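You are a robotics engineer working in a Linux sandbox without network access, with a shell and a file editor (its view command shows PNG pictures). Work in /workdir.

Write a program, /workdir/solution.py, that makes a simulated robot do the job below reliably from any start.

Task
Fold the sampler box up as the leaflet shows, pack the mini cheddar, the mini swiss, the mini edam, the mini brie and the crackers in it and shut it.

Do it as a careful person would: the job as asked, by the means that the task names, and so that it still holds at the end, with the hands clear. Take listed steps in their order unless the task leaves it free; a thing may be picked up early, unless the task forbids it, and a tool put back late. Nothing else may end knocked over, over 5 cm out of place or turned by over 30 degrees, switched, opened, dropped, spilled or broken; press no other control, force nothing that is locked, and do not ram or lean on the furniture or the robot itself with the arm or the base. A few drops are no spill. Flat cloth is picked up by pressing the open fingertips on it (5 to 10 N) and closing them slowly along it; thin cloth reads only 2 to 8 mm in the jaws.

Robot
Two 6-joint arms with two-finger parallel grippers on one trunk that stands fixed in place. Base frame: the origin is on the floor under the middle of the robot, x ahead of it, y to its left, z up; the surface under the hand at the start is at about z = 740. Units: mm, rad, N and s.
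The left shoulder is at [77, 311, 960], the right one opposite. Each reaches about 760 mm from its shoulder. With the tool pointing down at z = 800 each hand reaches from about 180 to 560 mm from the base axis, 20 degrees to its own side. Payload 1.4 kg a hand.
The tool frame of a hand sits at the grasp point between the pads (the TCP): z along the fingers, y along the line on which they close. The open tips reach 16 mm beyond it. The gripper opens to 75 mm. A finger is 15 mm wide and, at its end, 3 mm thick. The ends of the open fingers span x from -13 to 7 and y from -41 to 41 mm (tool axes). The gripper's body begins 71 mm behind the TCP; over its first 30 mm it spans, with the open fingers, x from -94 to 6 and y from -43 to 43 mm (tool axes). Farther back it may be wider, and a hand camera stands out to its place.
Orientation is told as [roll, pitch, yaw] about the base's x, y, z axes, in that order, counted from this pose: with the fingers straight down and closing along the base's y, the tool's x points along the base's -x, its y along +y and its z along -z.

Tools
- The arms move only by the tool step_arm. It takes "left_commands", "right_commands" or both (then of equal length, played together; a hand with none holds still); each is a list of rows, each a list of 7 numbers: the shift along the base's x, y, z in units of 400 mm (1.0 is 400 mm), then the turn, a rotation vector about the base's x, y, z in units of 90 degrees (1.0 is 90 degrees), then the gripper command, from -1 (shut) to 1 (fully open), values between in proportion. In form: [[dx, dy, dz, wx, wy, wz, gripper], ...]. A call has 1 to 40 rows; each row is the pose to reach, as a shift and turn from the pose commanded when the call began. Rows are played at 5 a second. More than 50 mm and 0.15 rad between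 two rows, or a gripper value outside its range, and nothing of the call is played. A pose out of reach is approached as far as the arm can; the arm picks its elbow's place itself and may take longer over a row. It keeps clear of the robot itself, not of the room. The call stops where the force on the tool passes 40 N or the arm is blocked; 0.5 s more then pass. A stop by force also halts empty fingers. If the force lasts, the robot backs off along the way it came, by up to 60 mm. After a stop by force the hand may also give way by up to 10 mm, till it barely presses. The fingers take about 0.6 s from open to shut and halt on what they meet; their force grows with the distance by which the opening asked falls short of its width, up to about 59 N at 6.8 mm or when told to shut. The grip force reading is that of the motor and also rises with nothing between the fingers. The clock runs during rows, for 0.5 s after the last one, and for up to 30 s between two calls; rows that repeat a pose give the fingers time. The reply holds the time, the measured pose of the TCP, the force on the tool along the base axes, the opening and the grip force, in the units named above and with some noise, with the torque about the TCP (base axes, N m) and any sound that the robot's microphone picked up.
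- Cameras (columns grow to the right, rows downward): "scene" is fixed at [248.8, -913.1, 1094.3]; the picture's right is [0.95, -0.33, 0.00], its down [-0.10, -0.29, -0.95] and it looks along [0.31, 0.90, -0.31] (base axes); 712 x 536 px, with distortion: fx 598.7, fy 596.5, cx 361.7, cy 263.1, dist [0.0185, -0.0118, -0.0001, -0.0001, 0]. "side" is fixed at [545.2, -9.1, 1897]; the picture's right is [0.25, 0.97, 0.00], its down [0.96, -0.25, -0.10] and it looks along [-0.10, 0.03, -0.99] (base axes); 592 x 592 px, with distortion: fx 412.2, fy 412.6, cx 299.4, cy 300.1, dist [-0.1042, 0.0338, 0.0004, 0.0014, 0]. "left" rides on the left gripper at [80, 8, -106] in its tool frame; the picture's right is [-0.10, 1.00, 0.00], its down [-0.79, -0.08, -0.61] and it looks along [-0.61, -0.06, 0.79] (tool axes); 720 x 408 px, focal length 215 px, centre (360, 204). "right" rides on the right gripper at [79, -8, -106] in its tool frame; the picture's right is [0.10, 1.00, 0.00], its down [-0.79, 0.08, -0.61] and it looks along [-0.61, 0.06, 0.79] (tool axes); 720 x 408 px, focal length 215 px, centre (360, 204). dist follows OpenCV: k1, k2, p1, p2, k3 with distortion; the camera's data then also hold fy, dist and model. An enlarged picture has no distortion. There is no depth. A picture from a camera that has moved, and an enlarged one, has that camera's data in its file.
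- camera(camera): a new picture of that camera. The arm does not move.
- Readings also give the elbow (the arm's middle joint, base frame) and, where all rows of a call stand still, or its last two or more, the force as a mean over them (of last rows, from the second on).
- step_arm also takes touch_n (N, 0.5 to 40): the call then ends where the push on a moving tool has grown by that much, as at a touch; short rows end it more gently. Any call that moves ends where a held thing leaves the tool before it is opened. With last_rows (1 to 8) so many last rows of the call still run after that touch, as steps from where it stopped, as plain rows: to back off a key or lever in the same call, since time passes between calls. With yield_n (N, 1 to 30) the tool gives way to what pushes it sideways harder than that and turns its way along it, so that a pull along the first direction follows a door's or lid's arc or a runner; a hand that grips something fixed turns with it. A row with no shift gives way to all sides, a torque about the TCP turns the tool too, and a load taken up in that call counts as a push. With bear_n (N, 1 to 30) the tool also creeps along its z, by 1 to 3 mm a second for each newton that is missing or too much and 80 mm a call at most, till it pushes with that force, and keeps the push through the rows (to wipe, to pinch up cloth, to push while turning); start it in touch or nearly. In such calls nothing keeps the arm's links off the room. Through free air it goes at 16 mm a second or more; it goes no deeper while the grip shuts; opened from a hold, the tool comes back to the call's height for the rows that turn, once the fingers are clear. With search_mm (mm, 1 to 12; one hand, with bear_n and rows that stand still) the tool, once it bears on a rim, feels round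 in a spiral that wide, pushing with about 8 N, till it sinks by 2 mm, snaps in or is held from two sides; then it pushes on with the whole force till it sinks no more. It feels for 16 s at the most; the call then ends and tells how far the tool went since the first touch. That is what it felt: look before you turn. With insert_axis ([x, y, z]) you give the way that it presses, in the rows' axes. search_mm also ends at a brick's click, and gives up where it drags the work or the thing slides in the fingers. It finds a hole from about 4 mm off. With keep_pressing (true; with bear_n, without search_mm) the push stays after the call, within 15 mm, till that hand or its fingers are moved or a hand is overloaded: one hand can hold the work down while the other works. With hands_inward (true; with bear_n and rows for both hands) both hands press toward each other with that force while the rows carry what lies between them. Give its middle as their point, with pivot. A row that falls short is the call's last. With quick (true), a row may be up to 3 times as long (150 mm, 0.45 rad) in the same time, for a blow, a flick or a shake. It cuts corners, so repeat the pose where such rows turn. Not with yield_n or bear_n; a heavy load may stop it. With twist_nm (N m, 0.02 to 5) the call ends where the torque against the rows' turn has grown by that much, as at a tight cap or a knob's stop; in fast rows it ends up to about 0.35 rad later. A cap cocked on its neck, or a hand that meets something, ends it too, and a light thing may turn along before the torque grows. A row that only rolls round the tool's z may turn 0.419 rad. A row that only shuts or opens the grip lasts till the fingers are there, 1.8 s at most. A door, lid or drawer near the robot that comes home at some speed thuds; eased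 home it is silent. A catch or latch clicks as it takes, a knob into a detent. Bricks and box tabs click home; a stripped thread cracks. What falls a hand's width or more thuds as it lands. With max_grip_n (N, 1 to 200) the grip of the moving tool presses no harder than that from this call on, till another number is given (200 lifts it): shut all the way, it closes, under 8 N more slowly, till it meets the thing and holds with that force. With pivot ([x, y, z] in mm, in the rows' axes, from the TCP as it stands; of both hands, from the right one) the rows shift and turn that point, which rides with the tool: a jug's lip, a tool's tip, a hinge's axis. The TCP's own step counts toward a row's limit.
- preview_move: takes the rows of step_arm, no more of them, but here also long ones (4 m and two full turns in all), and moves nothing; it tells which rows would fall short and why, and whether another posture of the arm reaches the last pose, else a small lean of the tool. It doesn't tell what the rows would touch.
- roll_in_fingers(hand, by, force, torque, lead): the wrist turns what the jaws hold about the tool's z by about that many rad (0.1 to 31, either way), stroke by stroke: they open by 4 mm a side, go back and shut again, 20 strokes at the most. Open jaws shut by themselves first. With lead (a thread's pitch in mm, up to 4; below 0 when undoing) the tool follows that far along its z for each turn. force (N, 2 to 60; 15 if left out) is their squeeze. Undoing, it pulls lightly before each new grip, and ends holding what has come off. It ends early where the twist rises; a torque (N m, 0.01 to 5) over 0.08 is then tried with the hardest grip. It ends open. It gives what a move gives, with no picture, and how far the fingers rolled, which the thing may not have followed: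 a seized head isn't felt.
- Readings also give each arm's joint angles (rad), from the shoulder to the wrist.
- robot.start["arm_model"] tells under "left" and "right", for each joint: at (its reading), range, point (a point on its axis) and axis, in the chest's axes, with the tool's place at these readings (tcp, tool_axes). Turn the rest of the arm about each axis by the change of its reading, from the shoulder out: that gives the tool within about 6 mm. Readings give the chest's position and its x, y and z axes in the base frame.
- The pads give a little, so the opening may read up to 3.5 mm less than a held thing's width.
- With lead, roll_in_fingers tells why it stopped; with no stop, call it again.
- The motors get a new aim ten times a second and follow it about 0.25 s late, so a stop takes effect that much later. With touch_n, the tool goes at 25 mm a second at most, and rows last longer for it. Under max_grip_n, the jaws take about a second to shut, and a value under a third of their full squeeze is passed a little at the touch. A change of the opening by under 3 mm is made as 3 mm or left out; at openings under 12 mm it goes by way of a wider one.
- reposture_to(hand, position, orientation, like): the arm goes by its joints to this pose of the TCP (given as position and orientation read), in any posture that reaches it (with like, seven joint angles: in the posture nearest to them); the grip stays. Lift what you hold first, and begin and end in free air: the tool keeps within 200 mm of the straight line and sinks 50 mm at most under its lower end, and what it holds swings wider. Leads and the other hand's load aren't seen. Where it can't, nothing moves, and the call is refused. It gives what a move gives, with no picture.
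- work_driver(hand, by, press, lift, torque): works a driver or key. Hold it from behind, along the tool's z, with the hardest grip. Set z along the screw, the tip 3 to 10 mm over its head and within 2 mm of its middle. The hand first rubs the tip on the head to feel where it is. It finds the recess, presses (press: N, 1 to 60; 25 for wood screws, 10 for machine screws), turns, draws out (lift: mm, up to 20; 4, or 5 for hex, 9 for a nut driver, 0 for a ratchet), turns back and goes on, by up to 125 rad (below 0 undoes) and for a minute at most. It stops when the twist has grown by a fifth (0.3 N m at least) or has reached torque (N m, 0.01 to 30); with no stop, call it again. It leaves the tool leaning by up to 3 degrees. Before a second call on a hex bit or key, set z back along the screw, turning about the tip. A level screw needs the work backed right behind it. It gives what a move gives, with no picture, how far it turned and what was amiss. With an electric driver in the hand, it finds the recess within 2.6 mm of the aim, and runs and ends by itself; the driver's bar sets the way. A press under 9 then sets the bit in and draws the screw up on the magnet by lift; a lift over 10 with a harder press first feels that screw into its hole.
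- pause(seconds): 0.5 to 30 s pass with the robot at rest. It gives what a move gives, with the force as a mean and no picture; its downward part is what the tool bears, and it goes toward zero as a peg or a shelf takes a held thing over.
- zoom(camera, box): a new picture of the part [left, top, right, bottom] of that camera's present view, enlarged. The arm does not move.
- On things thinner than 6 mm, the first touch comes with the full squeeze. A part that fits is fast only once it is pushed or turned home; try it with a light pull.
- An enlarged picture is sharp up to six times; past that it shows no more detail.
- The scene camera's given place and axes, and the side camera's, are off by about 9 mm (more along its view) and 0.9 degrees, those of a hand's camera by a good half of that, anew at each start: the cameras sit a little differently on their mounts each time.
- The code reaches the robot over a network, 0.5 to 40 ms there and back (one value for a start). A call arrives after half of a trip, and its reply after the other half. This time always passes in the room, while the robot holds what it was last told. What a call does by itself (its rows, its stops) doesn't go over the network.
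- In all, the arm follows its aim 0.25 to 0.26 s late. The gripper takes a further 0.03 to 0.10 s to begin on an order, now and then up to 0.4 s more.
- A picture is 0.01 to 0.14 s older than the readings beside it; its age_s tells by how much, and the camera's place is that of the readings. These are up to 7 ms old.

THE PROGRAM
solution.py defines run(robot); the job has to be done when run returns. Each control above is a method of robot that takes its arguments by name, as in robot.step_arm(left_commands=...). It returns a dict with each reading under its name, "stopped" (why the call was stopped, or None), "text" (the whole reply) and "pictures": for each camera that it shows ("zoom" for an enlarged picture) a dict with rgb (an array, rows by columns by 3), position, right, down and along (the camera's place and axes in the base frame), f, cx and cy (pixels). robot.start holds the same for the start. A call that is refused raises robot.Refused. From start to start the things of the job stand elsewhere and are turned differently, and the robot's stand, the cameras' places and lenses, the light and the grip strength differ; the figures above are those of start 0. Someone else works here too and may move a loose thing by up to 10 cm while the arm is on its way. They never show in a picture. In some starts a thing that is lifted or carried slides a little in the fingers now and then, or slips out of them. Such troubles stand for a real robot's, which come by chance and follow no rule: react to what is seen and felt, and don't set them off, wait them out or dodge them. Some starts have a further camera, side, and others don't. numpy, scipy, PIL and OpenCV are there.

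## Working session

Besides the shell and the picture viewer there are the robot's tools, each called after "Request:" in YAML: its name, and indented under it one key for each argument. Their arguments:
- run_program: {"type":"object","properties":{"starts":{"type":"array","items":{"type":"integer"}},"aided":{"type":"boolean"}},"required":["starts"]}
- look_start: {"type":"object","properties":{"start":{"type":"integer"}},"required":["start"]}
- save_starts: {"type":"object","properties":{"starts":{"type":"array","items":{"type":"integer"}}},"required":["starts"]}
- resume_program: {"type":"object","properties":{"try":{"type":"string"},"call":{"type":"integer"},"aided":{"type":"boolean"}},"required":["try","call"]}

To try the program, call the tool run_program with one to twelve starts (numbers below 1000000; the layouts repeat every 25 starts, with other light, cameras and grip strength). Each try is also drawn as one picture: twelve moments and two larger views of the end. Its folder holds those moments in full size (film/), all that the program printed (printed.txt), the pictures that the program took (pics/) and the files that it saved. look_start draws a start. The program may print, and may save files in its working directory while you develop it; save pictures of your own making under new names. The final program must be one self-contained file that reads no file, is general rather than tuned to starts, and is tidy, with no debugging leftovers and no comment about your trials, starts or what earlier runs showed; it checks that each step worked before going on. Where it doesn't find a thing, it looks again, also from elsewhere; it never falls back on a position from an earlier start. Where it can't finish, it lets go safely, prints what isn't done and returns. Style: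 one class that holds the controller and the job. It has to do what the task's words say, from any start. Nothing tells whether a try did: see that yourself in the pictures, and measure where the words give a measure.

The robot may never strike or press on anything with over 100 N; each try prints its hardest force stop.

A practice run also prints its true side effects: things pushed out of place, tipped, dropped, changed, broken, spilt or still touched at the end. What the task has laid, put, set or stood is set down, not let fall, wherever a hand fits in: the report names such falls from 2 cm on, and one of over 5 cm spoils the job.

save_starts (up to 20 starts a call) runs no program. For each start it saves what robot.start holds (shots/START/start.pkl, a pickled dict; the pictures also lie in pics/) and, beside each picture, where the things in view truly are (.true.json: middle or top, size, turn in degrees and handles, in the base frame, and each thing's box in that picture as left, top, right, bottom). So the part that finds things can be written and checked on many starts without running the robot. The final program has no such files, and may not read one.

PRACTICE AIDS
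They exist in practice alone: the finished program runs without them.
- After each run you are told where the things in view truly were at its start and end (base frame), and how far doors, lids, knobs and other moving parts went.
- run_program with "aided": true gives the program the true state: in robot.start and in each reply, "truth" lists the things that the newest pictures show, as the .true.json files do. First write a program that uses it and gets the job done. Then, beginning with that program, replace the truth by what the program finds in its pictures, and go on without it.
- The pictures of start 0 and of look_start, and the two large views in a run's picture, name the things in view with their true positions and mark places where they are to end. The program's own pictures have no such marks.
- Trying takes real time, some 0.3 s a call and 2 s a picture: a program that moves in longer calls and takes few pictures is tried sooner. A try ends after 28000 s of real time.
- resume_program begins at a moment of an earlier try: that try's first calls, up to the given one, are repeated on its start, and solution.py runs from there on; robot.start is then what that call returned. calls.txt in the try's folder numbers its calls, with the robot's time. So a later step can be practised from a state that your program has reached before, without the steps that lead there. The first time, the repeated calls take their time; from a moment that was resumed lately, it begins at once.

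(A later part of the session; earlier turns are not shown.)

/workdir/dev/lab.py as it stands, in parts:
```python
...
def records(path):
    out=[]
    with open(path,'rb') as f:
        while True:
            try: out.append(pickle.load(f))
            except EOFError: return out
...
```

```bash
cd /workdir/dev && cat ../runs/125_start426/log.txt | cut -c1-260 | tail -42; echo; tail -48 ../runs/125_start428/log.txt | cut -c1-260
```

```text
   -> s+=80 fe+=-22 be+=-24 [settle 5] [settle 5]
@195 t=170 move the swiss 4.6 r5.8 pla=[_365_-398___-2],gri=[_-1___0_-14] | r5.7 pla=[_395_-456___-2],gri=[_-1___0_-14]
   -> 42.0/56.2/0.1 42.0/46.1/20.2
@238 t=207 make way to lift the side- 4.2 r1.7 alo=40,fli=1,pit=15
   -> (382,31,170) off [-3.5  0.7  0.3] front=0 inner=0 top=0
@279 t=246 lift the side- 1.4 r3.7 alo=80,fli=-1,pit=15
   -> (378,31,170) off [-4.   0.  -0.1] s-=16 nip:50 nip:48
@322 t=294 fold the side- 1.4 r2.7 alo=80,fli=-1,ske=0,lea=15,pit=30 | l1.3 spo=[20__0],hea=168,pit=-15
   -> s-=89 fe-=-36 be-=-38 [settle 6]
@412 t=364 move the crackers 4.4 r3.9 pla=[_482_-385___-1],gri=[1_0_0] | r4.4 pla=[_478_-436____1],gri=[1_0_0]
   SETBACK 449 row 1 (right): held thing left tool bring_box/set_aside/relocate/carry/set_down/travel/play [settle 7] 44.8/44.3/0.1 40.8/41.0/4.5 40.8/41.0/4.3 [443 STOP row 1 (right): held thing left tool]
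   ->
@459 t=396 move the crackers 4.2 r5.4 pla=[_484_-387___-1],gri=[_1_12__0] | r4.1 pla=[_478_-436___-2],gri=[_1_12__0]
   SETBACK 514 crackers was missed bring_box/set_aside/relocate/carry/grasp 44.8/45.4/0.1 40.8/41.0/0.0 40.8/41.0/0.1 66.0/66.2/0.0 44.5/44.3/0.0 40.5/40.3/0.0 40.5/40.3/0.4 66.0/66.2/0.1 44.2/44.3/0.0 40.2/40.3/0.1 40.2/40.3/0.2 66.0/66.2/0.0 43.9/44.3/0.1 39
   ->
@524 t=438 move the crackers 4.1 r4.9 pla=[_486_-386___-1],gri=[_1_23__0] | r3.5 pla=[_478_-436___-2],gri=[_1_23__0]
   SETBACK 585 crackers was missed bring_box/set_aside/relocate/carry/grasp 44.8/45.4/0.2 40.8/39.2/0.1 40.8/39.2/0.0 66.0/66.2/0.0 44.5/44.3/0.1 40.5/41.4/0.0 40.5/41.4/0.1 66.0/66.2/0.0 44.2/44.3/0.1 40.2/40.3/0.1 40.2/40.3/0.1 66.0/66.2/0.2 43.9/44.3/0.1 39
   ->
@595 t=484 move the crackers 3.9 r4.3 pla=[_484_-387___-1],gri=[_1_33__0] | r2.8 pla=[_478_-436____1],gri=[_1_33__0]
   SETBACK 650 crackers was missed bring_box/set_aside/relocate/carry/grasp 44.8/45.4/0.0 40.8/41.0/0.1 40.8/41.0/0.0 66.0/66.2/0.1 44.5/44.3/0.1 40.5/40.0/0.0 40.5/40.0/0.0 66.0/65.9/0.0 44.2/43.9/0.1 40.2/40.0/0.0 40.2/40.0/0.0 66.0/65.9/0.1 43.9/43.9/0.0 39
   ->
@660 t=527 move the crackers 3.7 r3.7 pla=[_486_-386___-1],gri=[_1_41__0] | r3.7 pla=[_535_-455____1],gri=[_1_41__0]
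   SETBACK 721 crackers was missed bring_box/set_aside/relocate/carry/grasp [settle 3] 44.8/44.6/0.0 40.8/41.0/0.5 40.8/41.0/0.0 66.0/65.9/0.1 44.5/44.6/0.0 40.5/41.4/0.1 40.5/41.4/0.2 66.0/66.2/0.1 44.2/44.3/0.0 40.2/41.0/0.1 40.2/41.0/0.2 66.0/65.9/0.1 43.9/
   ->
@731 t=574 move the crackers 3.6 r1.0 pla=[_489_-385___-1],gri=[__1_-15___0] | r1.1 pla=[_535_-455___-2],gri=[__1_-15___0]
   SETBACK 792 crackers was missed bring_box/set_aside/relocate/carry/grasp [settle 5] 44.8/45.0/0.1 40.8/39.2/0.2 40.8/39.2/0.1 66.0/66.2/0.0 44.5/44.3/0.0 40.5/40.0/0.0 40.5/40.3/0.2 66.0/66.2/0.1 44.2/44.3/0.0 40.2/40.3/0.0 40.2/40.3/0.1 66.0/66.2/0.0 43.9/
   ->
@802 t=621 move the crackers 3.6 r3.8 pla=[_490_-383___-1],gri=[1_0_0] | r1.9 pla=[_535_-455___-2],gri=[1_0_0]
   SETBACK 863 crackers was missed bring_box/set_aside/relocate/carry/grasp [settle 4] 44.8/45.4/0.0 40.8/41.0/0.1 40.8/41.0/0.1 66.0/66.2/0.0 44.5/44.3/0.1 40.5/40.3/0.0 40.5/40.3/0.1 66.0/66.2/0.1 44.2/44.3/0.1 40.2/38.2/0.1 40.2/38.2/0.0 66.0/66.2/0.2 43.9/
   ->
@873 t=668 move the crackers 3.4 r5.4 pla=[_491_-384___-1],gri=[_1_12__0] | r2.7 pla=[_535_-455___-1],gri=[_1_12__0]
   SETBACK 934 crackers was missed bring_box/set_aside/relocate/carry/grasp 44.8/45.4/0.1 40.8/41.0/0.1 40.8/41.0/0.1 66.0/66.2/0.0 44.5/44.3/0.1 40.5/41.0/0.0 40.5/41.0/0.2 66.0/66.2/0.1 44.2/44.3/0.0 40.2/38.5/0.1 40.2/38.5/0.1 66.0/66.2/0.1 43.9/43.6/0.0 39
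   ->
@944 t=715 move the crackers 3.3 r4.9 pla=[_489_-384___-1],gri=[_1_23__0] | r3.5 pla=[_478_-436____1],gri=[_1_23__0]
   SETBACK 1005 crackers was missed bring_box/set_aside/relocate/carry/grasp 44.8/44.3/0.1 40.8/40.3/0.1 40.8/40.3/0.1 66.0/66.2/0.1 44.5/44.3/0.0 40.5/40.3/0.0 40.5/40.3/0.1 66.0/66.2/0.0 44.2/44.3/0.1 40.2/40.3/0.3 40.2/40.3/0.1 66.0/66.2/0.0 43.9/44.3/0.0 3
   ->
@1015 t=761 move the crackers 3.2 r4.3 pla=[_489_-385___-1],gri=[_1_33__0] | r2.8 pla=[_478_-436___-2],gri=[_1_33__0]
   SETBACK 1076 crackers was missed bring_box/set_aside/relocate/carry/grasp 44.8/45.4/0.2 40.8/41.0/0.1 40.8/41.0/0.1 66.0/66.2/0.1 44.5/44.3/0.1 40.5/40.3/0.1 40.5/40.3/0.0 66.0/66.2/0.1 44.2/44.3/0.1 40.2/40.3/0.1 40.2/40.3/0.1 66.0/66.2/0.0 43.9/44.3/0.0 3
   ->
@1086 t=807 move the crackers 3.0 r3.7 pla=[_491_-384___-1],gri=[_1_41__0] | r3.7 pla=[_535_-455___-1],gri=[_1_41__0]
END Stuck('move the crackers')
end t=807 calls=1092 cpu=99 mb=289

   -> flap=18 nip:52 nip:41
@1833 t=1450 fold the flap 3.6 r3.8 alo=0,fli=-1,ske=0,lea=28,pit=0 | l2.8 spo=[__0_196],hea=0,pit=30
   -> flap=57
@1895 t=1495 raise the lid 4.5 r3.0 fli=1,pit=0,alo=270 | l3.0 spo=[50__0],hea=96,pit=0
   -> back=13 be+=86
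@1957 t=1539 fold the back wall 3.6 r2.0 alo=-30,fli=-1,ske=0,lea=45,pit=0 | l1.4 spo=[__0_-70],hea=0,pit=15
   -> back=31 [settle 4]
@2023 t=1586 make way to pack 4.8 l4.2 alo=0,fli=1,pit=0
   ->
@2062 t=1610 pack the crackers 3.9 r3.0 pla=[_572_-520____0],gri=[_1_23__0] | r1.5 pla=[360_-31___6],gri=[_1_23__0]
   SETBACK 2119 crackers was missed pack/carry/grasp 44.8/44.9/0.0 [2083 heard: crack] 40.8/40.8/0.0 40.8/40.8/0.0 66.0/65.8/0.0 44.5/44.8/0.1 40.5/40.8/0.0 40.5/40.8/0.0 66.0/65.8/0.0 44.2/43.8/0.1 40.2/40.8/0.1 40.2/40.8/0.1 66.0/65.8/0.1 43.9/43.8/0.2 39.9/
   ->
@2129 t=1653 pack the crackers 3.5 r4.3 pla=[_576_-520____0],gri=[_1_33__0] | r1.0 pla=[360_-29___6],gri=[_1_33__0]
   SETBACK 2190 crackers was missed pack/carry/grasp [settle 4] 44.8/45.0/0.1 40.8/41.0/0.1 40.8/41.0/0.0 66.0/66.0/0.1 44.5/44.0/0.0 40.5/41.0/0.0 40.5/41.0/0.0 66.0/65.9/0.1 44.2/43.9/0.1 40.2/40.9/0.0 40.2/40.9/0.1 66.0/65.9/0.2 43.9/43.9/0.1 39.9/39.9/0.0 
   ->
@2200 t=1696 pack the crackers 3.2 r2.9 pla=[_575_-514____0],gri=[_1_23__0] | r1.5 pla=[360_-29___6],gri=[_1_23__0]
   SETBACK 2261 crackers was missed pack/carry/grasp [settle 7] 44.8/45.0/0.1 40.8/39.0/0.1 40.8/39.0/0.1 66.0/66.0/0.2 44.5/44.0/0.0 40.5/40.0/0.0 40.5/40.0/0.1 66.0/66.0/0.0 44.2/44.0/0.0 40.2/38.3/0.0 40.2/41.2/0.0 66.0/66.3/0.0 43.9/44.3/0.1 39.9/38.3/0.1 
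   ->
@2271 t=1739 pack the crackers 2.8 r4.3 pla=[_576_-513____0],gri=[_1_33__0] | r1.0 pla=[360_-29___6],gri=[_1_33__0]
   SETBACK 2332 crackers was missed pack/carry/grasp [settle 4] 44.8/45.3/0.1 40.8/39.4/0.1 40.8/39.4/0.0 66.0/66.2/0.1 44.5/44.2/0.1 40.5/40.1/0.0 40.5/40.1/0.1 66.0/66.2/0.1 44.2/44.3/0.6 40.2/38.2/0.4 40.2/38.3/0.0 66.0/66.3/0.0 43.9/44.3/0.0 39.9/40.3/0.0 
   ->
@2342 t=1783 pack the crackers 2.4 r3.0 pla=[_575_-511____0],gri=[_1_23__0] | r1.5 pla=[360_-29___6],gri=[_1_23__0]
   SETBACK 2403 crackers was missed pack/carry/grasp 44.8/44.3/0.1 40.8/40.3/0.0 40.8/40.3/0.1 66.0/66.3/0.1 44.5/44.3/0.1 40.5/40.3/0.1 40.5/40.3/0.1 66.0/66.3/0.2 44.2/44.3/0.0 40.2/40.3/0.0 40.2/40.3/0.0 66.0/66.3/0.0 43.9/44.3/0.1 39.9/40.3/0.0 39.9/40.3/0
   ->
@2413 t=1826 pack the crackers 2.0 r4.3 pla=[_576_-510____0],gri=[_1_33__0] | r1.0 pla=[360_-29___6],gri=[_1_33__0]
   SETBACK 2472 crackers was missed pack/carry/grasp 44.8/45.2/0.0 40.8/39.0/0.0 40.8/39.0/0.1 66.0/66.0/0.0 44.5/45.0/0.1 40.5/41.0/0.0 40.5/41.0/0.0 66.0/66.0/0.0 44.2/44.0/0.1 40.2/40.0/0.1 40.2/40.0/0.0 66.0/66.0/0.1 43.9/44.0/0.0 39.9/38.0/0.0 39.9/38.0/0
   ->
@2482 t=1868 pack the crackers 2.2 r3.7 pla=[_575_-508____0],gri=[_1_41__0] | r0.7 pla=[360_-29___6],gri=[_1_41__0]
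   SETBACK 2543 crackers was missed pack/carry/grasp 44.8/45.0/0.3 40.8/41.0/0.1 40.8/41.0/0.0 66.0/65.9/0.1 44.5/44.9/0.0 40.5/40.9/0.1 40.5/40.9/0.2 66.0/65.8/0.1 44.2/43.7/0.1 40.2/40.6/0.1 40.2/40.6/0.0 66.0/65.6/0.1 43.9/43.5/0.0 39.9/40.4/0.0 39.9/40.4/0
   ->
@2553 t=1911 pack the crackers 1.7 r3.3 pla=[_576_-504____0],gri=[_1_23__0] | r1.5 pla=[360_-29___6],gri=[_1_23__0]
   SETBACK 2614 crackers was missed pack/carry/grasp [settle 4] 44.8/44.3/0.1 40.8/41.2/0.0 40.8/41.2/0.1 66.0/66.3/0.1 44.5/44.3/0.1 40.5/40.3/0.0 40.5/40.3/0.0 66.0/66.3/0.1 44.2/44.3/0.0 40.2/40.3/0.1 40.2/40.3/0.1 66.0/66.3/0.1 43.9/44.3/0.1 39.9/40.3/0.2 
   ->
@2624 t=1953 pack the crackers 1.6 r3.7 pla=[_575_-501____0],gri=[_1_41__0] | r0.7 pla=[360_-29___6],gri=[_1_41__0]
   SETBACK 2685 crackers was missed pack/carry/grasp [settle 7] 44.8/44.3/0.0 40.8/41.2/0.1 40.8/41.2/0.0 66.0/66.2/0.0 44.5/44.2/0.1 40.5/40.1/0.0 40.5/40.1/0.2 66.0/66.2/0.1 44.2/44.2/0.0 40.2/40.1/0.0 40.2/40.1/0.0 66.0/66.2/0.0 43.9/44.2/0.2 39.9/40.1/0.1 
   ->
@2695 t=1996 pack the crackers 0.9 r4.3 pla=[_575_-501____0],gri=[_1_33__0] | r1.0 pla=[360_-29___6],gri=[_1_33__0]
   SETBACK 2756 crackers was missed pack/carry/grasp 44.8/45.0/0.1 40.8/38.9/0.1 40.8/40.9/0.0 66.0/65.9/0.0 44.5/44.9/0.2 40.5/38.9/0.0 40.5/38.9/0.2 66.0/65.8/0.0 44.2/43.8/0.1 40.2/39.8/0.0 40.2/39.8/0.1 66.0/65.8/0.2 43.9/43.8/0.2 39.9/39.8/0.0 39.9/39.8/0
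   ->
@2766 t=2039 pack the crackers 0.9 r3.6 pla=[_575_-500____0],gri=[_1_23__0] | r1.5 pla=[360_-29___6],gri=[_1_23__0]
   SETBACK 2827 crackers was missed pack/carry/grasp 44.8/44.8/0.1 40.8/41.8/0.3 40.8/41.7/0.1 66.0/65.7/0.2 44.5/44.7/0.0 40.5/40.7/0.0 40.5/40.7/0.1 66.0/65.7/0.0 44.2/43.7/0.1 40.2/39.7/0.1 40.2/39.7/0.1 66.0/65.7/0.0 43.9/43.7/0.1 39.9/39.7/0.1 39.9/39.7/0
   ->
@2837 t=2084 pack the crackers 0.9 r3.7 pla=[_575_-496____0],gri=[_1_41__0] | r0.7 pla=[360_-30___6],gri=[_1_41__0]
   SETBACK 2898 crackers was missed pack/carry/grasp 44.8/44.7/0.1 40.8/40.7/0.1 40.8/40.7/0.0 66.0/65.7/0.1 44.5/44.7/0.1 40.5/40.7/0.0 40.5/40.7/0.0 66.0/65.7/0.0 44.2/43.7/0.1 40.2/40.7/0.0 40.2/40.7/0.1 66.0/65.7/0.1 43.9/43.8/0.1 39.9/38.0/0.0 39.9/38.0/0
   ->
@2908 t=2129 pack the crackers 0.5 r4.3 pla=[_576_-491____0],gri=[_1_33__0] | r1.0 pla=[360_-29___6],gri=[_1_33__0]
END Stuck('pack the crackers')
end t=2129 calls=2914 cpu=220 mb=301
```

```bash
cd /workdir && grep -n "    def " src/job.py | tr '\n' ';' ; grep -n "def grasp" -B1 -A75 src/job.py; grep -n "^ITEMS" -B12 -A14 src/geometry.py
```

```text
10:    def arrive(self, stroke, name=None):;16:    def approach(self, stroke):;24:    def begin(self, stroke, pin=None):;34:    def finish(self, stroke, pin=None, **angles):;41:    def lift(self, name, stroke):;56:    def fold(self, name, top, stroke, pin):;66:    def fold_ear(self, name, top, stroke, pin):;73:    def raise_front(self, stroke, pin):;79:    def crease_top(self, stroke):;89:    def roll(self, stroke, pin):;109:    def seat(self, h, keys):;120:    def seat_tabs(self, stroke):;126:    def press_tabs(self, stroke):;137:    def prop(self, stroke, pin):;146:    def swing(self, stroke, pin):;151:    def brace(self, stroke, last=-2):;155:    def shut(self, closer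, front_brace, tuck, back_brace):;185:    def shift(self, goal, stroke):;196:    def fetch(self, name, stroke):;203:    def grasp(self, h, item, down):;217:    def carry(self, name, pick, put):;238:    def set_down(self, name, stroke, check=True):;254:    def retreat(self):;271:    def attempt(self, label, plan, action, *arguments, most=10):;280:    def tries(self, label):;283:    def afresh(self, label):;287:    def panel_step(self, name, top, home):;291:        def plan(job):;297:    def folding_steps(self):;301:        def x_for(side):;334:    def home_place(self, home, dx=0.0, dy=0.0, dyaw=0.0):;339:    def room_at(self, place, points):;343:    def fit_places(self, home):;351:    def is_near(self, place):;354:    def advance(self, steps):;378:    def bring_box(self, goal, label):;386:    def unpacked(self):;389:    def room_for(self, name, points):;395:    def spare_places(self, name):;408:    def set_aside(self, name):;412:        def short(place):;418:    def relocate(self, name, places):;424:    def plan_fetch(self, name):;438:    def fits_in(self, name, place):;444:    def slots(self, name):;456:    def grips_for(self, h, name, places):;459:    def straighten(self, name):;471:    def pack(self, name):;485:    def work(self):;501:    def run(self):;511:    def loop(self):;202-
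203:    def grasp(self, h, item, down):
204-        """The jaws close slowly to little less than the item's width, since a limit on their force alone is passed at the touch."""
205-        for opening in item.width - item.give - 0.3 * np.arange(5):
206-            if item.give < 4:
207-                # Under a limit the jaws go in steps of 4 mm, and a brittle item bears only part of one.
208-                self.follow({h: [changed(down, opening=opening + 4)]}, 2, max_grip_n=200)
209-            for _ in range(2):
210-                self.follow({h: [changed(down, opening=opening)]}, 2, max_grip_n=2)
211-            if self.squeeze(h) > 2:
212-                p, R = self.pose(h)
213-                return SimpleNamespace(name=item.name, corners=(item_corners(item, item.place) - p) @ R, opening=opening)
214-            self.follow({h: [down]}, 4)
215-        raise Setback(f"the {item.name} was missed")
216-
217-    def carry(self, name, pick, put):
218-        h, (over, near, down) = pick.hand, pick.keys
219-        self.arrive(pick, name)
220-        self.approach(pick)
221-        self.follow({h: [down]}, 1, 4)
222-        self.carrying = self.grasp(h, self.items[name], down)
223-        try:
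224-            self.follow({h: [changed(over if self.is_inside(self.items[name].place) else near, opening=self.carrying.opening)]})
225-            self.set_down(name, put)
226-        except Setback:
227-            if self.has_lost_load():
228-                self.carrying = None
229-                self.withdraw(h, 20 * UP, gap=down.gap)
230-            elif self.carrying:
231-                self.berth = min(self.berth + 10, 45)
232-                self.set_down(name, pick, check=False)
233-            raise
234-        finally:
235-            self.carrying = None
236-        self.finish(put)
237-
238-    def set_down(self, name, stroke, check=True):
239-        h, (over, near, down) = stroke.hand, (changed(k, opening=self.carrying.opening) for k in stroke.keys)
240-        inside = self.is_inside(stroke.pick["place"])
241-        self.travel(h, stroke.q[0 if inside else 1], near.opening, 2)
242-        if self.has_lost_load():
243-            raise Setback(f"the {name} has slipped")
244-        if inside and check:
245-            self.confirm(h, down.tip)
246-        self.follow({h: [near]}, 1, 3)
247-        self.settle(h, near)
248-        self.follow({h: [down]}, 1, 4)
249-        self.carrying, opening = None, self.gap(h) + 9
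250-        self.note(name, stroke.pick["place"])
251-        self.follow({h: [changed(down, opening=opening)]}, 3)
252-        self.follow({h: [changed(k, opening=opening) for k in (near, over)]})
253-
254-    def retreat(self):
255-        """Let go, back out along the fingers and stand by."""
256-        for h in (self.working, OTHER[self.working]) * 2:
257-            p, R = self.pose(h)
258-            with suppress(Setback):
259-                if p[2] < TABLE + 150:
260-                    gripping = self.squeeze(h) > 1 and self.gap(h) > 1
261-                    self.withdraw(h, -35 * R[:, 2], 35 * UP, gap=min(self.gap(h) + 20 * gripping, 75))
262-            with suppress(Setback):
263-                self.stand_by(h)
264-        for h in HANDS:
265-            if not self.is_parked(h, 0.3):
266-                with suppress(Setback):
267-                    self.escape(h)
268-
269-    # ---- deciding what to do
270-
271-    def attempt(self, label, plan, action, *arguments, most=10):
272-        """Carry a plan out, unless it has none or has failed too often."""
273-        if self.tries(label) >= most:
274-            raise Stuck(label)
275-        self.tried.setdefault(label, []).append(plan.strokes)
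276-        if not plan.strokes:
277-            raise Setback(f"no way to {label}")
278-        action(*arguments, *plan.strokes)
164-def on_edge(flat):
165-    """The shape of an item that has tumbled onto a flank."""
166-    corners = flat.corners @ (turn(AHEAD * np.pi / 2) @ turn(UP * rad(flat.skews[0]))).T
167-    low, size = corners.min(0), np.ptp(corners, axis=0)
168-    return changed(cuboid(*size[:2], flat.give), corners=corners - low - size * LEVEL / 2, height=size[2], grip=flat.grip / 3, turns=flat.turns)
169-
170-
171-PANELS = blank_panels()
172-CREASES = list(PANELS)[1:]
173-SIDES, WINGS = ("side+", "side-"), ("wing+", "wing-")
174-EARS = ("front ear+", "front ear-", "back ear+", "back ear-")
175-ROLLED = ("front", "top", "inner")
176:ITEMS = {"crackers": cuboid(75, 42, 1.2), "edam": wedge(46), "swiss": wedge(46), "brie": wedge(48), "cheddar": cuboid(66, 40)}
177-
178-
179-def frame_at(place):
180-    place = np.asarray(place, float)
181-    return turn(UP * place[..., 2:3]), place * LEVEL + TABLE * UP
182-
183-
184-def seen_from(frame, place):
185-    return (place - frame) @ turn(UP * frame[2])
186-
187-
188-def placed_on(frame, spot):
189-    return frame + turn(UP * frame[2]) @ spot
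190-
```

```bash
cd /workdir; ls dev/*.py | tr '\n' ' '; echo; for r in 112 113 114 115 116 117; do ls -d runs/${r}_* | tr '\n' ' '; done; echo; cat dev/t_c.py; sed -n 140,260p src/rig.py
```

```text
dev/band.py dev/build.py dev/cf.py dev/cf2.py dev/ck.py dev/core.py dev/crop.py dev/d2.py dev/d3.py dev/data.py dev/dry.py dev/e1.py dev/ed.py dev/el.py dev/el2.py dev/el3.py dev/el4.py dev/errmodel.py dev/errmodel2.py dev/exp.py dev/f2.py dev/f3.py dev/f4.py dev/feas.py dev/geo.py dev/gp.py dev/handfit.py dev/hf.py dev/ident.py dev/ig.py dev/itm0.py dev/itm1.py dev/itm2.py dev/itm3.py dev/itm4.py dev/iv.py dev/jc.py dev/job.py dev/lab.py dev/lay.py dev/lib.py dev/mem.py dev/mklab.py dev/model.py dev/montage.py dev/mv.py dev/ob.py dev/ov.py dev/pack.py dev/park.py dev/pic.py dev/plan.py dev/rect.py dev/sh.py dev/sm.py dev/t1.py dev/t2.py dev/t3.py dev/t4.py dev/t5.py dev/t6.py dev/t7.py dev/t8.py dev/t_c.py dev/t_cal.py dev/t_col.py dev/t_col2.py dev/t_col3.py dev/t_core.py dev/t_e.py dev/t_edge.py dev/t_first.py dev/t_g4.py dev/t_g5.py dev/t_guard.py dev/t_guard2.py dev/t_guard3.py dev/t_h.py dev/t_p.py dev/t_plan.py dev/t_r.py dev/t_r2.py dev/t_r3.py dev/t_r4.py dev/t_s.py dev/t_tips.py dev/t_w.py dev/tb.py dev/tips.py dev/tk.py dev/tl.py dev/truths.py dev/vision.py dev/why.py dev/x_grip.py dev/x_grip2.py dev/x_grip3.py 
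runs/112_start307 runs/113_start103 runs/113_start143 runs/113_start163 runs/113_start18 runs/113_start194 runs/113_start224 runs/113_start228 runs/113_start38 runs/113_start69 runs/113_start99 runs/114_start163 runs/114_start18 runs/114_start194 runs/114_start38 runs/114_start69 runs/114_start99 runs/115_start301 runs/116_start301 runs/117_start301 
from lab import *
d='/workdir/runs/111_start300'; c=offline(d+'/state2261.pkl'); c.place=[r for r in records(d+'/obs.pkl') if r['kind']=='observe' and r['shots'][0]['n']>2261][0]['place']
name='swiss'; plan=c.afresh('pack the swiss').plan_move(name,c.slots(name)); pick,put=plan.strokes; h=pick.hand
print(fs(pick),fs(put),fp(c.place),fa(c.angles))
M={m['n']:m for m in records(d+'/moves.pkl')}
q0=pick.q[1]; c.joints=lambda hh,j=c.joints: q0 if hh==h else j(hh)
p,R=forward(c.arms[h],pick.q[2])[:2]; c.carrying=SimpleNamespace(name=name,corners=(item_corners(c.items[name],c.items[name].place)-p)@R,opening=42)
W=c.low_way_to(h,put.q[0],46); P,Rs=forward(c.arms[h],W)[:2]; room=c.transit_room(h,W,46)
for q,p,r in zip(W,P,room): print(p.round(),np.degrees(q).round(),'%.0f'%r)
for n in ('flap','wing+','wing-','lid'):
    R,m,half=panel_block(n,c.frames()[n]); print(n,m.round(),(np.abs(R)@half).round())
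print(np.degrees(c.arms[h].offset))
print()
for q in W[10:]:
    links=arm_balls(c.arms[h],q); p,R=forward(c.arms[h],q)[:2]; C,r=hand_balls(p,R,46); load=p+c.carrying.corners@R.T; out=[]
    for tag,(cc,rr) in dict(hand=(C,r),link=(links[0][3:13],links[1][3:13]-12),load=(load,np.full(len(load),3))).items():
        d,n,i=min((block_room(panel_block(n,f),cc,rr).min(),n,block_room(panel_block(n,f),cc,rr).argmin()) for n,f in c.frames().items()); out.append(f'{tag}{i} {n} {d:.0f}')
    print(p.round(),*out,sep=' | ')
                arguments[h + "_commands"] = np.c_[(p - p0) / 400, running_turns(R @ R0.T) / (np.pi / 2),
                                                   np.clip(rows[:40, 6] / 37.5 - 1, -1, 1)].tolist()
            if "short" in self.call("preview_move", **arguments)["text"]:
                raise Setback("the arm has no room for its move")
            stopped, played = self.call("step_arm", **arguments, **options)["stopped"], len(p)
            if stopped:
                played = min(int(re.search(r"row (\d+)|$", stopped).group(1) or played), played) - 1
            for h, rows in todo.items():
                self.command[h], self.opening[h] = rows[max(played - 1, 0), :6], rows[max(played - 1, 0), 6]
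                todo[h] = rows[played:]
            if stopped:
                # A stop cancels the lead of both hands. Card that slips from the fingers, or holds them up, is no reason to give up.
                wanted, self.command, self.adrift = self.command, {h: self.read_joints(h) for h in HANDS}, set(HANDS)
                blocked = "blocked" in stopped and played == len(p) - 1 and any(self.pushes[h].any() for h in todo)
                if not (blocked or "left the tool" in stopped) or self.has_lost_load():
                    self.pushes, self.trim = ({h: np.zeros(6) for h in HANDS} for _ in range(2))
                    raise Setback(stopped)
                for h in set(HANDS) - set(todo):
                    if self.pushes[h].any():
                        self.play({h: (wanted[h][None], self.opening[h])}, 1)
                for h in todo if blocked else ():
                    todo[h], self.pushes[h] = todo[h][1:], np.zeros(6)
            if not any(map(len, todo.values())):
                return
        raise Setback("the arm keeps stopping")

    def split_rows(self, todo):
        table = {h: np.vstack([np.r_[self.command[h], self.opening[h]], rows]) for h, rows in todo.items()}
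        parts = 1
        for h, rows in table.items():
            p, R = forward(self.arms[h], rows[:, :6])[:2]
            turns = norm(turn_of(R[1:] @ R[:-1].transpose(0, 2, 1)))
            parts = np.maximum(parts, np.ceil(np.maximum(norm(np.diff(p, axis=0)) / 45, turns / 0.14)))
        times = np.concatenate([i + np.arange(1, n + 1) / n for i, n in enumerate(parts)])
        return {h: np.array([np.interp(times, np.arange(len(rows)), c) for c in rows.T]).T for h, rows in table.items()}

    def joint_line(self, h, start, goal):
        p, R = forward(self.arms[h], np.linspace(start, goal, 9))[:2]
        span = max(norm(np.diff(p, axis=0)).max() / 32, norm(turn_of(R[1:] @ R[:-1].transpose(0, 2, 1))).max() / 0.125)
        return np.linspace(start, goal, int(8 * span) + 2)[1:]

    def path_for(self, h, keys):
        """Joint angles, pushes and openings that lead from the present pose through the keys."""
        (p, R), gap, push = self.pose(h), self.opening[h], self.pushes[h]
        rows = []
        for k in keys:
            start, spin = p + R @ k.offset, turn_of(k.R @ R.T)
            count = int(max(1, norm(k.tip - start) / k.step, norm(spin) / 0.1, norm((k.push - push)[:3]) / 7) + 0.7)
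            for u in np.arange(1, count + 1) / count:
                axes = turn(spin * u) @ R
                rows.append((start + (k.tip - start) * u - axes @ k.offset, axes, gap + (k.opening - gap) * u, push + (k.push - push) * u))
            p, R, gap, push = k.tip - k.R @ k.offset, k.R, k.opening, k.push
        p, R, gaps, pushes = map(np.array, zip(*rows))
        return inverse(self.arms[h], p, R)[0], pushes, gaps

    def follow(self, strokes, hold=0, every=0, unloaded=False, most=7.0, patience=0, wary=True, **options):
        """Lead hands through their keys; with every, correct the lead after each so many rows and wait for a late hand."""
        paths = {h: self.path_for(h, keys) for h, keys in strokes.items()}
        count = max(len(path[0]) for path in paths.values())
        for rows in np.array_split(np.arange(count), -(-count // every) if every else 1):
            for _ in range(1 + patience):
                plans, aims, before = {}, {}, {h: self.read_joints(h) for h in paths}
                for h, path in paths.items():
                    q, pushes, gaps = (part[np.minimum(rows, len(part) - 1)] for part in path)
                    plans[h], self.pushes[h] = (self.commands_for(h, q, pushes), gaps), pushes[-1]
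                    aims[h] = forward(self.arms[h], q[-1])[0]
                self.play(plans, hold * (rows[-1] == count - 1), **options)
                for h in paths if every else ():
                    self.learn(h, before[h], most, unloaded)
                misses = np.array([self.pose(h)[0] - aims[h] for h in paths])
                # A hand that is held up would strike the table when it comes free.
                if norm(misses).max() < 4.5 or misses[:, 2].max() > 12:
                    break
                rows = rows[-1:]
            if patience and wary and (norm(misses).max() > 20 or misses[:, 2].max() > 12):
                raise Setback("the hand is held off its way")

    def settle(self, h, k, tolerance=1.0, tries=4, unloaded=True, most=7.0):
        """Take out what friction has left of the way to a key; a hand that has shot past it is sent only part of the way back."""
        miss = np.zeros(3)
        for _ in range(tries):
            before, miss = miss, self.miss(h, k)
            if norm(miss) < tolerance:
                break
            overshot = miss @ before < 0 and norm(miss) > 3
            self.follow({h: [raised(k, 0, 0.6 * overshot * miss, k.step)]}, 1, 8, unloaded, most)
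```

```bash
cd /workdir && grep -h -A1 "the crackers" runs/125_start4{30,31,33,34,35,25,42,46}/log.txt runs/125_start428/log.txt | grep -v "^--" | cut -c1-170 | head -44; sed -n 432,446p runs/125_start426/calls.txt; cd dev; python - <<'EOF'
from lab import *
for m in records('/workdir/runs/125_start426/moves.pkl'):
    if 425<=m['n']<=450: r=m['right']; print(m['n'],round(m['t'],1),r['pose'][0],r['gap'],r['grip'],r['F'])
EOF
```

```text
@2229 t=1905 move the crackers 3.1 r1.3 pla=[_652_-453___-3],gri=[-1_48__0] | r1.3 pla=[_610_-407___-2],gri=[-1_48__0]
   -> 44.8/44.5/0.1 40.8/41.4/4.2 40.8/41.2/4.2
@2281 t=1945 pack the crackers 3.2 r0.9 pla=[_611_-409___-2],gri=[__1_-15___0] | r0.9 pla=[359_-30___6],gri=[__1_-15___0]
   SETBACK 2351 crackers was missed pack/carry/grasp [settle 5] 44.8/44.7/0.1 40.8/39.1/0.6 40.8/39.1/0.1 66.0/65.9/0.1 44.5/44.1/0.0 40.5/40.9/0.1 40.5/40.9/0.0 66.0/65.
@2361 t=2009 pack the crackers 4.4 r2.4 pla=[_558_-428___-2],gri=[-1_12__0] | r2.2 pla=[359_-30___3],gri=[-1_12__0]
   -> [settle 6] 44.8/45.1/0.1 40.8/40.5/7.5 40.8/40.5/8.3
@1874 t=1458 move the crackers 2.2 r0.8 pla=[_632_-452___-2],gri=[-1_48__0] | r1.3 pla=[_433_-533___-2],gri=[-1_48__0]
   -> [fix r [-5 -2  0]] 44.8/44.9/0.4 40.8/41.4/2.4 40.8/41.4/2.4
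@1923 t=1492 pack the crackers 4.3 r4.5 pla=[_430_-537___-2],gri=[-1__0__0] | r1.6 pla=[358_-27___3],gri=[-1__0__0]
   -> 44.8/44.8/0.0 40.8/40.5/8.0 40.8/40.5/7.8
@1784 t=1342 pack the crackers 4.2 r4.5 pla=[_378_-435____0],gri=[1_0_0] | r1.4 pla=[359_-26___6],gri=[1_0_0]
   -> 44.8/45.0/0.0 40.8/41.8/3.0 40.8/41.8/3.1
@2067 t=1667 pack the crackers 3.6 r4.3 pla=[_602_-463___-1],gri=[_1_33__0] | r1.1 pla=[360_-31___6],gri=[_1_33__0]
   -> 44.8/45.1/0.1 40.8/41.4/3.2 40.8/41.4/2.4
@687 t=577 move the crackers 4.6 r3.7 pla=[_524_-398___-2],gri=[-1__0__0] | r2.6 pla=[_536_-455___-2],gri=[-1__0__0]
   -> 44.8/45.4/0.2 40.8/41.6/1.8 40.8/41.6/1.9 66.0/65.7/0.0 44.5/44.7/0.0 40.5/41.2/3.4 40.5/41.2/3.9
@2191 t=1642 pack the crackers 4.3 r2.7 pla=[_535_-451___-2],gri=[1_0_0] | r1.5 pla=[358_-30___6],gri=[1_0_0]
   SETBACK 2200 crackers has moved pack/carry/arrive/confirm/confirm
@2206 t=1657 fetch the crackers 4.4 r4.3 goa=[_524_-473___-2],han=[12__0]
   -> [settle 5]
@2231 t=1678 pack the crackers 4.4 r3.3 pla=[_518_-468___-2],gri=[-1__0__0] | r1.8 pla=[357_-30___3],gri=[-1__0__0]
   -> 44.8/44.9/0.1 40.8/41.4/2.5 40.8/41.4/2.6
@1996 t=1594 fetch the crackers 4.4 r2.5 goa=[_551_-386___-1],han=[_12_180]
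   -> [fix r [0 6 0]]
@2021 t=1616 pack the crackers 4.6 r2.3 pla=[_552_-388___-1],gri=[-1__0__0] | r2.4 pla=[358_-25___3],gri=[-1__0__0]
   -> 44.8/44.9/0.1 40.8/40.5/8.8 40.8/40.5/8.6
@2296 t=1897 pack the crackers 3.6 r4.2 pla=[_630_-407____0],gri=[_1_33__0] | r1.1 pla=[359__27___0],gri=[_1_33__0]
   -> 44.8/45.1/0.1 40.8/40.6/9.6 40.8/40.6/9.3
@2033 t=1604 pack the crackers 1.9 r1.2 pla=[_696_-401___-3],gri=[-1_41__0] | r0.6 pla=[360_-29___3],gri=[-1_41__0]
   -> [settle 3] 44.8/44.7/0.1 [2058 STOP row 3 (right): held thing left tool] 40.8/39.8/10.3 40.8/39.8/10.6
@2062 t=1610 pack the crackers 3.9 r3.0 pla=[_572_-520____0],gri=[_1_23__0] | r1.5 pla=[360_-31___6],gri=[_1_23__0]
   SETBACK 2119 crackers was missed pack/carry/grasp 44.8/44.9/0.0 [2083 heard: crack] 40.8/40.8/0.0 40.8/40.8/0.0 66.0/65.8/0.0 44.5/44.8/0.1 40.5/40.8/0.0 40.5/40.8/0.0
@2129 t=1653 pack the crackers 3.5 r4.3 pla=[_576_-520____0],gri=[_1_33__0] | r1.0 pla=[360_-29___6],gri=[_1_33__0]
   SETBACK 2190 crackers was missed pack/carry/grasp [settle 4] 44.8/45.0/0.1 40.8/41.0/0.1 40.8/41.0/0.0 66.0/66.0/0.1 44.5/44.0/0.0 40.5/41.0/0.0 40.5/41.0/0.0 66.0/65.
@2200 t=1696 pack the crackers 3.2 r2.9 pla=[_575_-514____0],gri=[_1_23__0] | r1.5 pla=[360_-29___6],gri=[_1_23__0]
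   SETBACK 2261 crackers was missed pack/carry/grasp [settle 7] 44.8/45.0/0.1 40.8/39.0/0.1 40.8/39.0/0.1 66.0/66.0/0.2 44.5/44.0/0.0 40.5/40.0/0.0 40.5/40.0/0.1 66.0/66.
@2271 t=1739 pack the crackers 2.8 r4.3 pla=[_576_-513____0],gri=[_1_33__0] | r1.0 pla=[360_-29___6],gri=[_1_33__0]
   SETBACK 2332 crackers was missed pack/carry/grasp [settle 4] 44.8/45.3/0.1 40.8/39.4/0.1 40.8/39.4/0.0 66.0/66.2/0.1 44.5/44.2/0.1 40.5/40.1/0.0 40.5/40.1/0.1 66.0/66.
@2342 t=1783 pack the crackers 2.4 r3.0 pla=[_575_-511____0],gri=[_1_23__0] | r1.5 pla=[360_-29___6],gri=[_1_23__0]
   SETBACK 2403 crackers was missed pack/carry/grasp 44.8/44.3/0.1 40.8/40.3/0.0 40.8/40.3/0.1 66.0/66.3/0.1 44.5/44.3/0.1 40.5/40.3/0.1 40.5/40.3/0.1 66.0/66.3/0.2 44.2/
@2413 t=1826 pack the crackers 2.0 r4.3 pla=[_576_-510____0],gri=[_1_33__0] | r1.0 pla=[360_-29___6],gri=[_1_33__0]
   SETBACK 2472 crackers was missed pack/carry/grasp 44.8/45.2/0.0 40.8/39.0/0.0 40.8/39.0/0.1 66.0/66.0/0.0 44.5/45.0/0.1 40.5/41.0/0.0 40.5/41.0/0.0 66.0/66.0/0.0 44.2/
@2482 t=1868 pack the crackers 2.2 r3.7 pla=[_575_-508____0],gri=[_1_41__0] | r0.7 pla=[360_-29___6],gri=[_1_41__0]
   SETBACK 2543 crackers was missed pack/carry/grasp 44.8/45.0/0.3 40.8/41.0/0.1 40.8/41.0/0.0 66.0/65.9/0.1 44.5/44.9/0.0 40.5/40.9/0.1 40.5/40.9/0.2 66.0/65.8/0.1 44.2/
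432 375.8 s preview_move
433 377.2 s step_arm
434 377.2 s preview_move
435 378.4 s step_arm
436 378.4 s preview_move
437 379.5 s step_arm
438 379.6 s preview_move
439 380.7 s step_arm
440 380.8 s preview_move
441 381.9 s step_arm
442 382.0 s preview_move
443 382.4 s step_arm
444 383.7 s pause
445 384.9 s pause
446 384.9 s preview_move
425 372.9 [ 480.3 -382.5  787.7] 66.2 0.0 [-0.9 -0.6  0.7]
427 373.8 [ 479.9 -382.4  787.7] 66.2 0.1 [0.5 0.7 0.5]
429 374.8 [ 480.  -382.5  787.6] 66.2 0.1 [-0.6  0.   0.2]
431 375.8 [ 487.4 -384.6  792.5] 66.2 0.0 [-0.6  0.3  0.3]
433 377.2 [ 477.8 -382.   758.3] 66.2 0.0 [-1.  -0.2  1.1]
435 378.4 [ 479.5 -383.   761.4] 44.3 0.1 [-1.9  0.9  1.1]
437 379.5 [ 480.  -383.   761.4] 41.0 4.5 [-4.   1.4  1.9]
439 380.7 [ 481.2 -384.   761.3] 41.0 4.3 [-1.8  1.5  1.4]
441 381.9 [ 483.4 -381.8  790.2] 40.7 22.1 [ 0.4  0.7 -1.5]
443 382.4 [ 483.9 -384.9  786.8] 41.0 0.0 [ 1.  -0.8 -1.6]
447 385.9 [ 485.  -382.9  787.4] 41.0 0.1 [-0.3  0.7 -0.4]
449 387.4 [ 483.8 -385.4  807.1] 66.2 0.0 [ 0.7 -0.2 -0.7]
```

```bash
cd /workdir && cat dev/x_grip.py; ls -d runs/100_* runs/102_* | tr '\n' ' '; for d in runs/102_*; do echo; echo $d $(wc -l < $d/log.txt); tail -n 3 $d/log.txt | cut -c1-330; done
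```

```text
import sys; sys.path.insert(0,'/workdir/dev')
from lab import *
S=int(os.getcwd().split('start')[-1])
CAP,ASK=[(2,0),(3,0),(4,0),(1,0),(2,39.5),(3,40),(200,41.3),(2,0),(3,0),(5,0)][S//25]
class Grip(Lab):
    def rows(s,h,gap,n,**o):
        t=s.reply['time_s']; r=s.call('step_arm',**{h+'_commands':[[0]*6+[gap/37.5-1]]*n},**o); s.opening[h]=gap
        if r['stopped']: s.command[h]=s.read_joints(h)
        return f"{s.reply['time_s']-t:.1f}s {s.gap(h):.1f}/{s.squeeze(h):.1f}"+(' CRACK' if 'crack' in r['text'] else '')+(' stop' if r['stopped'] else '')
    def work(s):
        s.mark=s.calls; s.observe(); h='right'
        s.rows(h,75,2,max_grip_n=200); s.log('free',CAP,*[s.rows(h,0,1,max_grip_n=CAP) for _ in range(5)]); s.rows(h,75,3,max_grip_n=200)
        name='crackers'; pick,put=s.plan_move(name,s.spare_places(name)).strokes
        h,(over,near,down)=pick.hand,pick.keys
        s.arrive(pick,name); s.approach(pick); s.follow({h:[down]},1,4); out=[]
        for i in range(70):
            k=changed(down,tip=down.tip+down.R[:,1]*s.chance.uniform(-3,3),R=turn(UP*rad(s.chance.uniform(-3,3)))@down.R,opening=55)
            s.follow({h:[k]},1,max_grip_n=200)
            if CAP==200: s.rows(h,45.3,2)
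            o=[]
            for _ in range(4):
                o.append(s.rows(h,ASK,2,max_grip_n=CAP))
                if s.squeeze(h)>.8 or 'CRACK' in o[-1] or CAP==200: break
            o.append(s.rows(h,ASK,2,max_grip_n=3.5 if CAP==1 else CAP))
            s.log(i,*o)
            if 'CRACK' in ''.join(o): break
            s.rows(h,55,2,max_grip_n=200)
        return False
def run(robot):
    Grip(robot).go()
runs/100_start12 runs/100_start4 runs/100_start8 runs/100_start9 runs/102_start103 runs/102_start143 runs/102_start163 runs/102_start18 runs/102_start194 runs/102_start224 runs/102_start228 runs/102_start38 runs/102_start69 runs/102_start99 
runs/102_start103 74
68 1.7s 39.6/5.4 0.9s 39.6/5.5
69 1.6s 40.0/2.4 0.9s 40.0/3.4
end t=424 calls=442 cpu=7 mb=262

runs/102_start143 48
42 1.9s 40.5/5.7 0.9s 40.5/5.9
43 2.3s 41.5/3.5 CRACK stop 0.9s 38.8/0.1
end t=300 calls=311 cpu=7 mb=261

runs/102_start163 6
0 1.4s 41.4/2.5 0.9s 41.4/3.0
1 1.4s 41.0/0.0 CRACK 0.9s 41.0/0.0
end t=98 calls=99 cpu=7 mb=263

runs/102_start18 74
68 2.0s 39.6/5.6 0.9s 39.6/5.7
69 2.0s 39.6/5.6 0.9s 39.6/5.3
end t=447 calls=442 cpu=8 mb=260

runs/102_start194 8
2 2.4s 38.9/5.1 1.0s 38.9/5.2
3 2.7s 36.6/5.2 CRACK 1.0s 37.4/5.6
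end t=111 calls=111 cpu=7 mb=258

runs/102_start224 26
20 1.9s 39.3/4.3 0.9s 39.3/4.4
21 2.6s 38.0/6.2 CRACK 0.9s 38.0/5.9
end t=203 calls=201 cpu=7 mb=260

runs/102_start228 6
0 2.0s 40.6/8.6 0.9s 40.6/8.9
1 2.3s 37.7/19.7 1.4s 37.9/6.6 CRACK
end t=100 calls=101 cpu=6 mb=260

runs/102_start38 10
4 1.9s 38.4/7.5 1.4s 38.4/5.5
5 2.4s 36.4/3.9 CRACK 0.9s 37.1/6.3
end t=120 calls=121 cpu=6 mb=264

runs/102_start69 12
2 1.9s 40.5/7.0 0.9s 40.5/6.8
3 2.4s 36.3/16.0 CRACK 1.4s 35.1/6.1
end t=138 calls=135 cpu=13 mb=273

runs/102_start99 5
free 1 5.4s 0.0/10.2 0.7s 0.0/10.9 0.7s 0.0/10.3 0.7s 0.0/10.4 0.8s 0.0/10.5
0 2.4s 37.6/13.6 1.4s 36.2/7.5 CRACK
end t=92 calls=94 cpu=6 mb=261
```

```bash
cd /workdir && cat dev/x_grip3.py; for d in runs/113_* runs/114_*; do echo $d $(wc -l < $d/log.txt) $(grep -c crack $d/log.txt); done | paste - - - -; tail -n 12 runs/113_start143/log.txt | cut -c1-400
```

```text
import sys; sys.path.insert(0,'/workdir/dev')
from lab import *
SETS=[(2,44.7,41),(4,44.7,41),(7,44.7,41),(4,47.6,41),(7,47.6,41),(7,44.2,40.6)]
class Grip(Lab):
    def rows(s,h,gap,n,**o):
        t=s.reply['time_s']; r=s.call('step_arm',**{h+'_commands':[[0]*6+[gap/37.5-1]]*n},**o); s.opening[h]=gap
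        if r['stopped']: s.command[h]=s.read_joints(h)
        return f"{s.reply['time_s']-t:.1f}s {s.gap(h):.1f}/{s.squeeze(h):.1f}"+(' CRACK' if 'crack' in r['text'] else '')+(' stop' if r['stopped'] else '')
    def work(s):
        s.mark=s.calls; s.observe(); h='right'
        name='crackers'; pick,put=s.plan_move(name,s.spare_places(name)).strokes
        h,(over,near,down)=pick.hand,pick.keys
        s.arrive(pick,name); s.approach(pick); s.follow({h:[down]},1,4); out=[]
        for i in range(108):
            cap,start,ask=SETS[i%6]
            k=changed(down,tip=down.tip+down.R[:,1]*s.chance.uniform(-3,3),R=turn(UP*rad(s.chance.uniform(-3,3)))@down.R,opening=60)
            s.follow({h:[k]},1,max_grip_n=200)
            o=[s.rows(h,start,3),s.rows(h,ask,3,max_grip_n=cap),s.rows(h,ask,2)]
            s.log('G',i%6,*o)
            if 'CRACK' in ''.join(o): break
            s.rows(h,60,2,max_grip_n=200)
        return False
def run(robot):
    Grip(robot).go()
runs/113_start103 66 2	runs/113_start143 28 3	runs/113_start163 58 0	runs/113_start18 51 0
runs/113_start194 58 0	runs/113_start224 58 0	runs/113_start228 58 0	runs/113_start38 58 0
runs/113_start69 53 0	runs/113_start99 58 0	runs/114_start163 33 0	runs/114_start18 26 0
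runs/114_start194 29 0	runs/114_start38 12 0	runs/114_start69 88 0	runs/114_start99 111 0
  File "/workdir/dev/lab.py", line 112, in go
    s.loop()
    ~~~~~~^^
  File "/workdir/src/job.py", line 494, in loop
    if not self.work():
           ~~~~~~~~~^^
  File "solution.py", line 14, in work
    name='crackers'; pick,put=s.plan_move(name,s.spare_places(name)).strokes
                     ^^^^^^^^
ValueError: not enough values to unpack (expected 2, got 0)

end t=120 calls=119 cpu=8 mb=272
```

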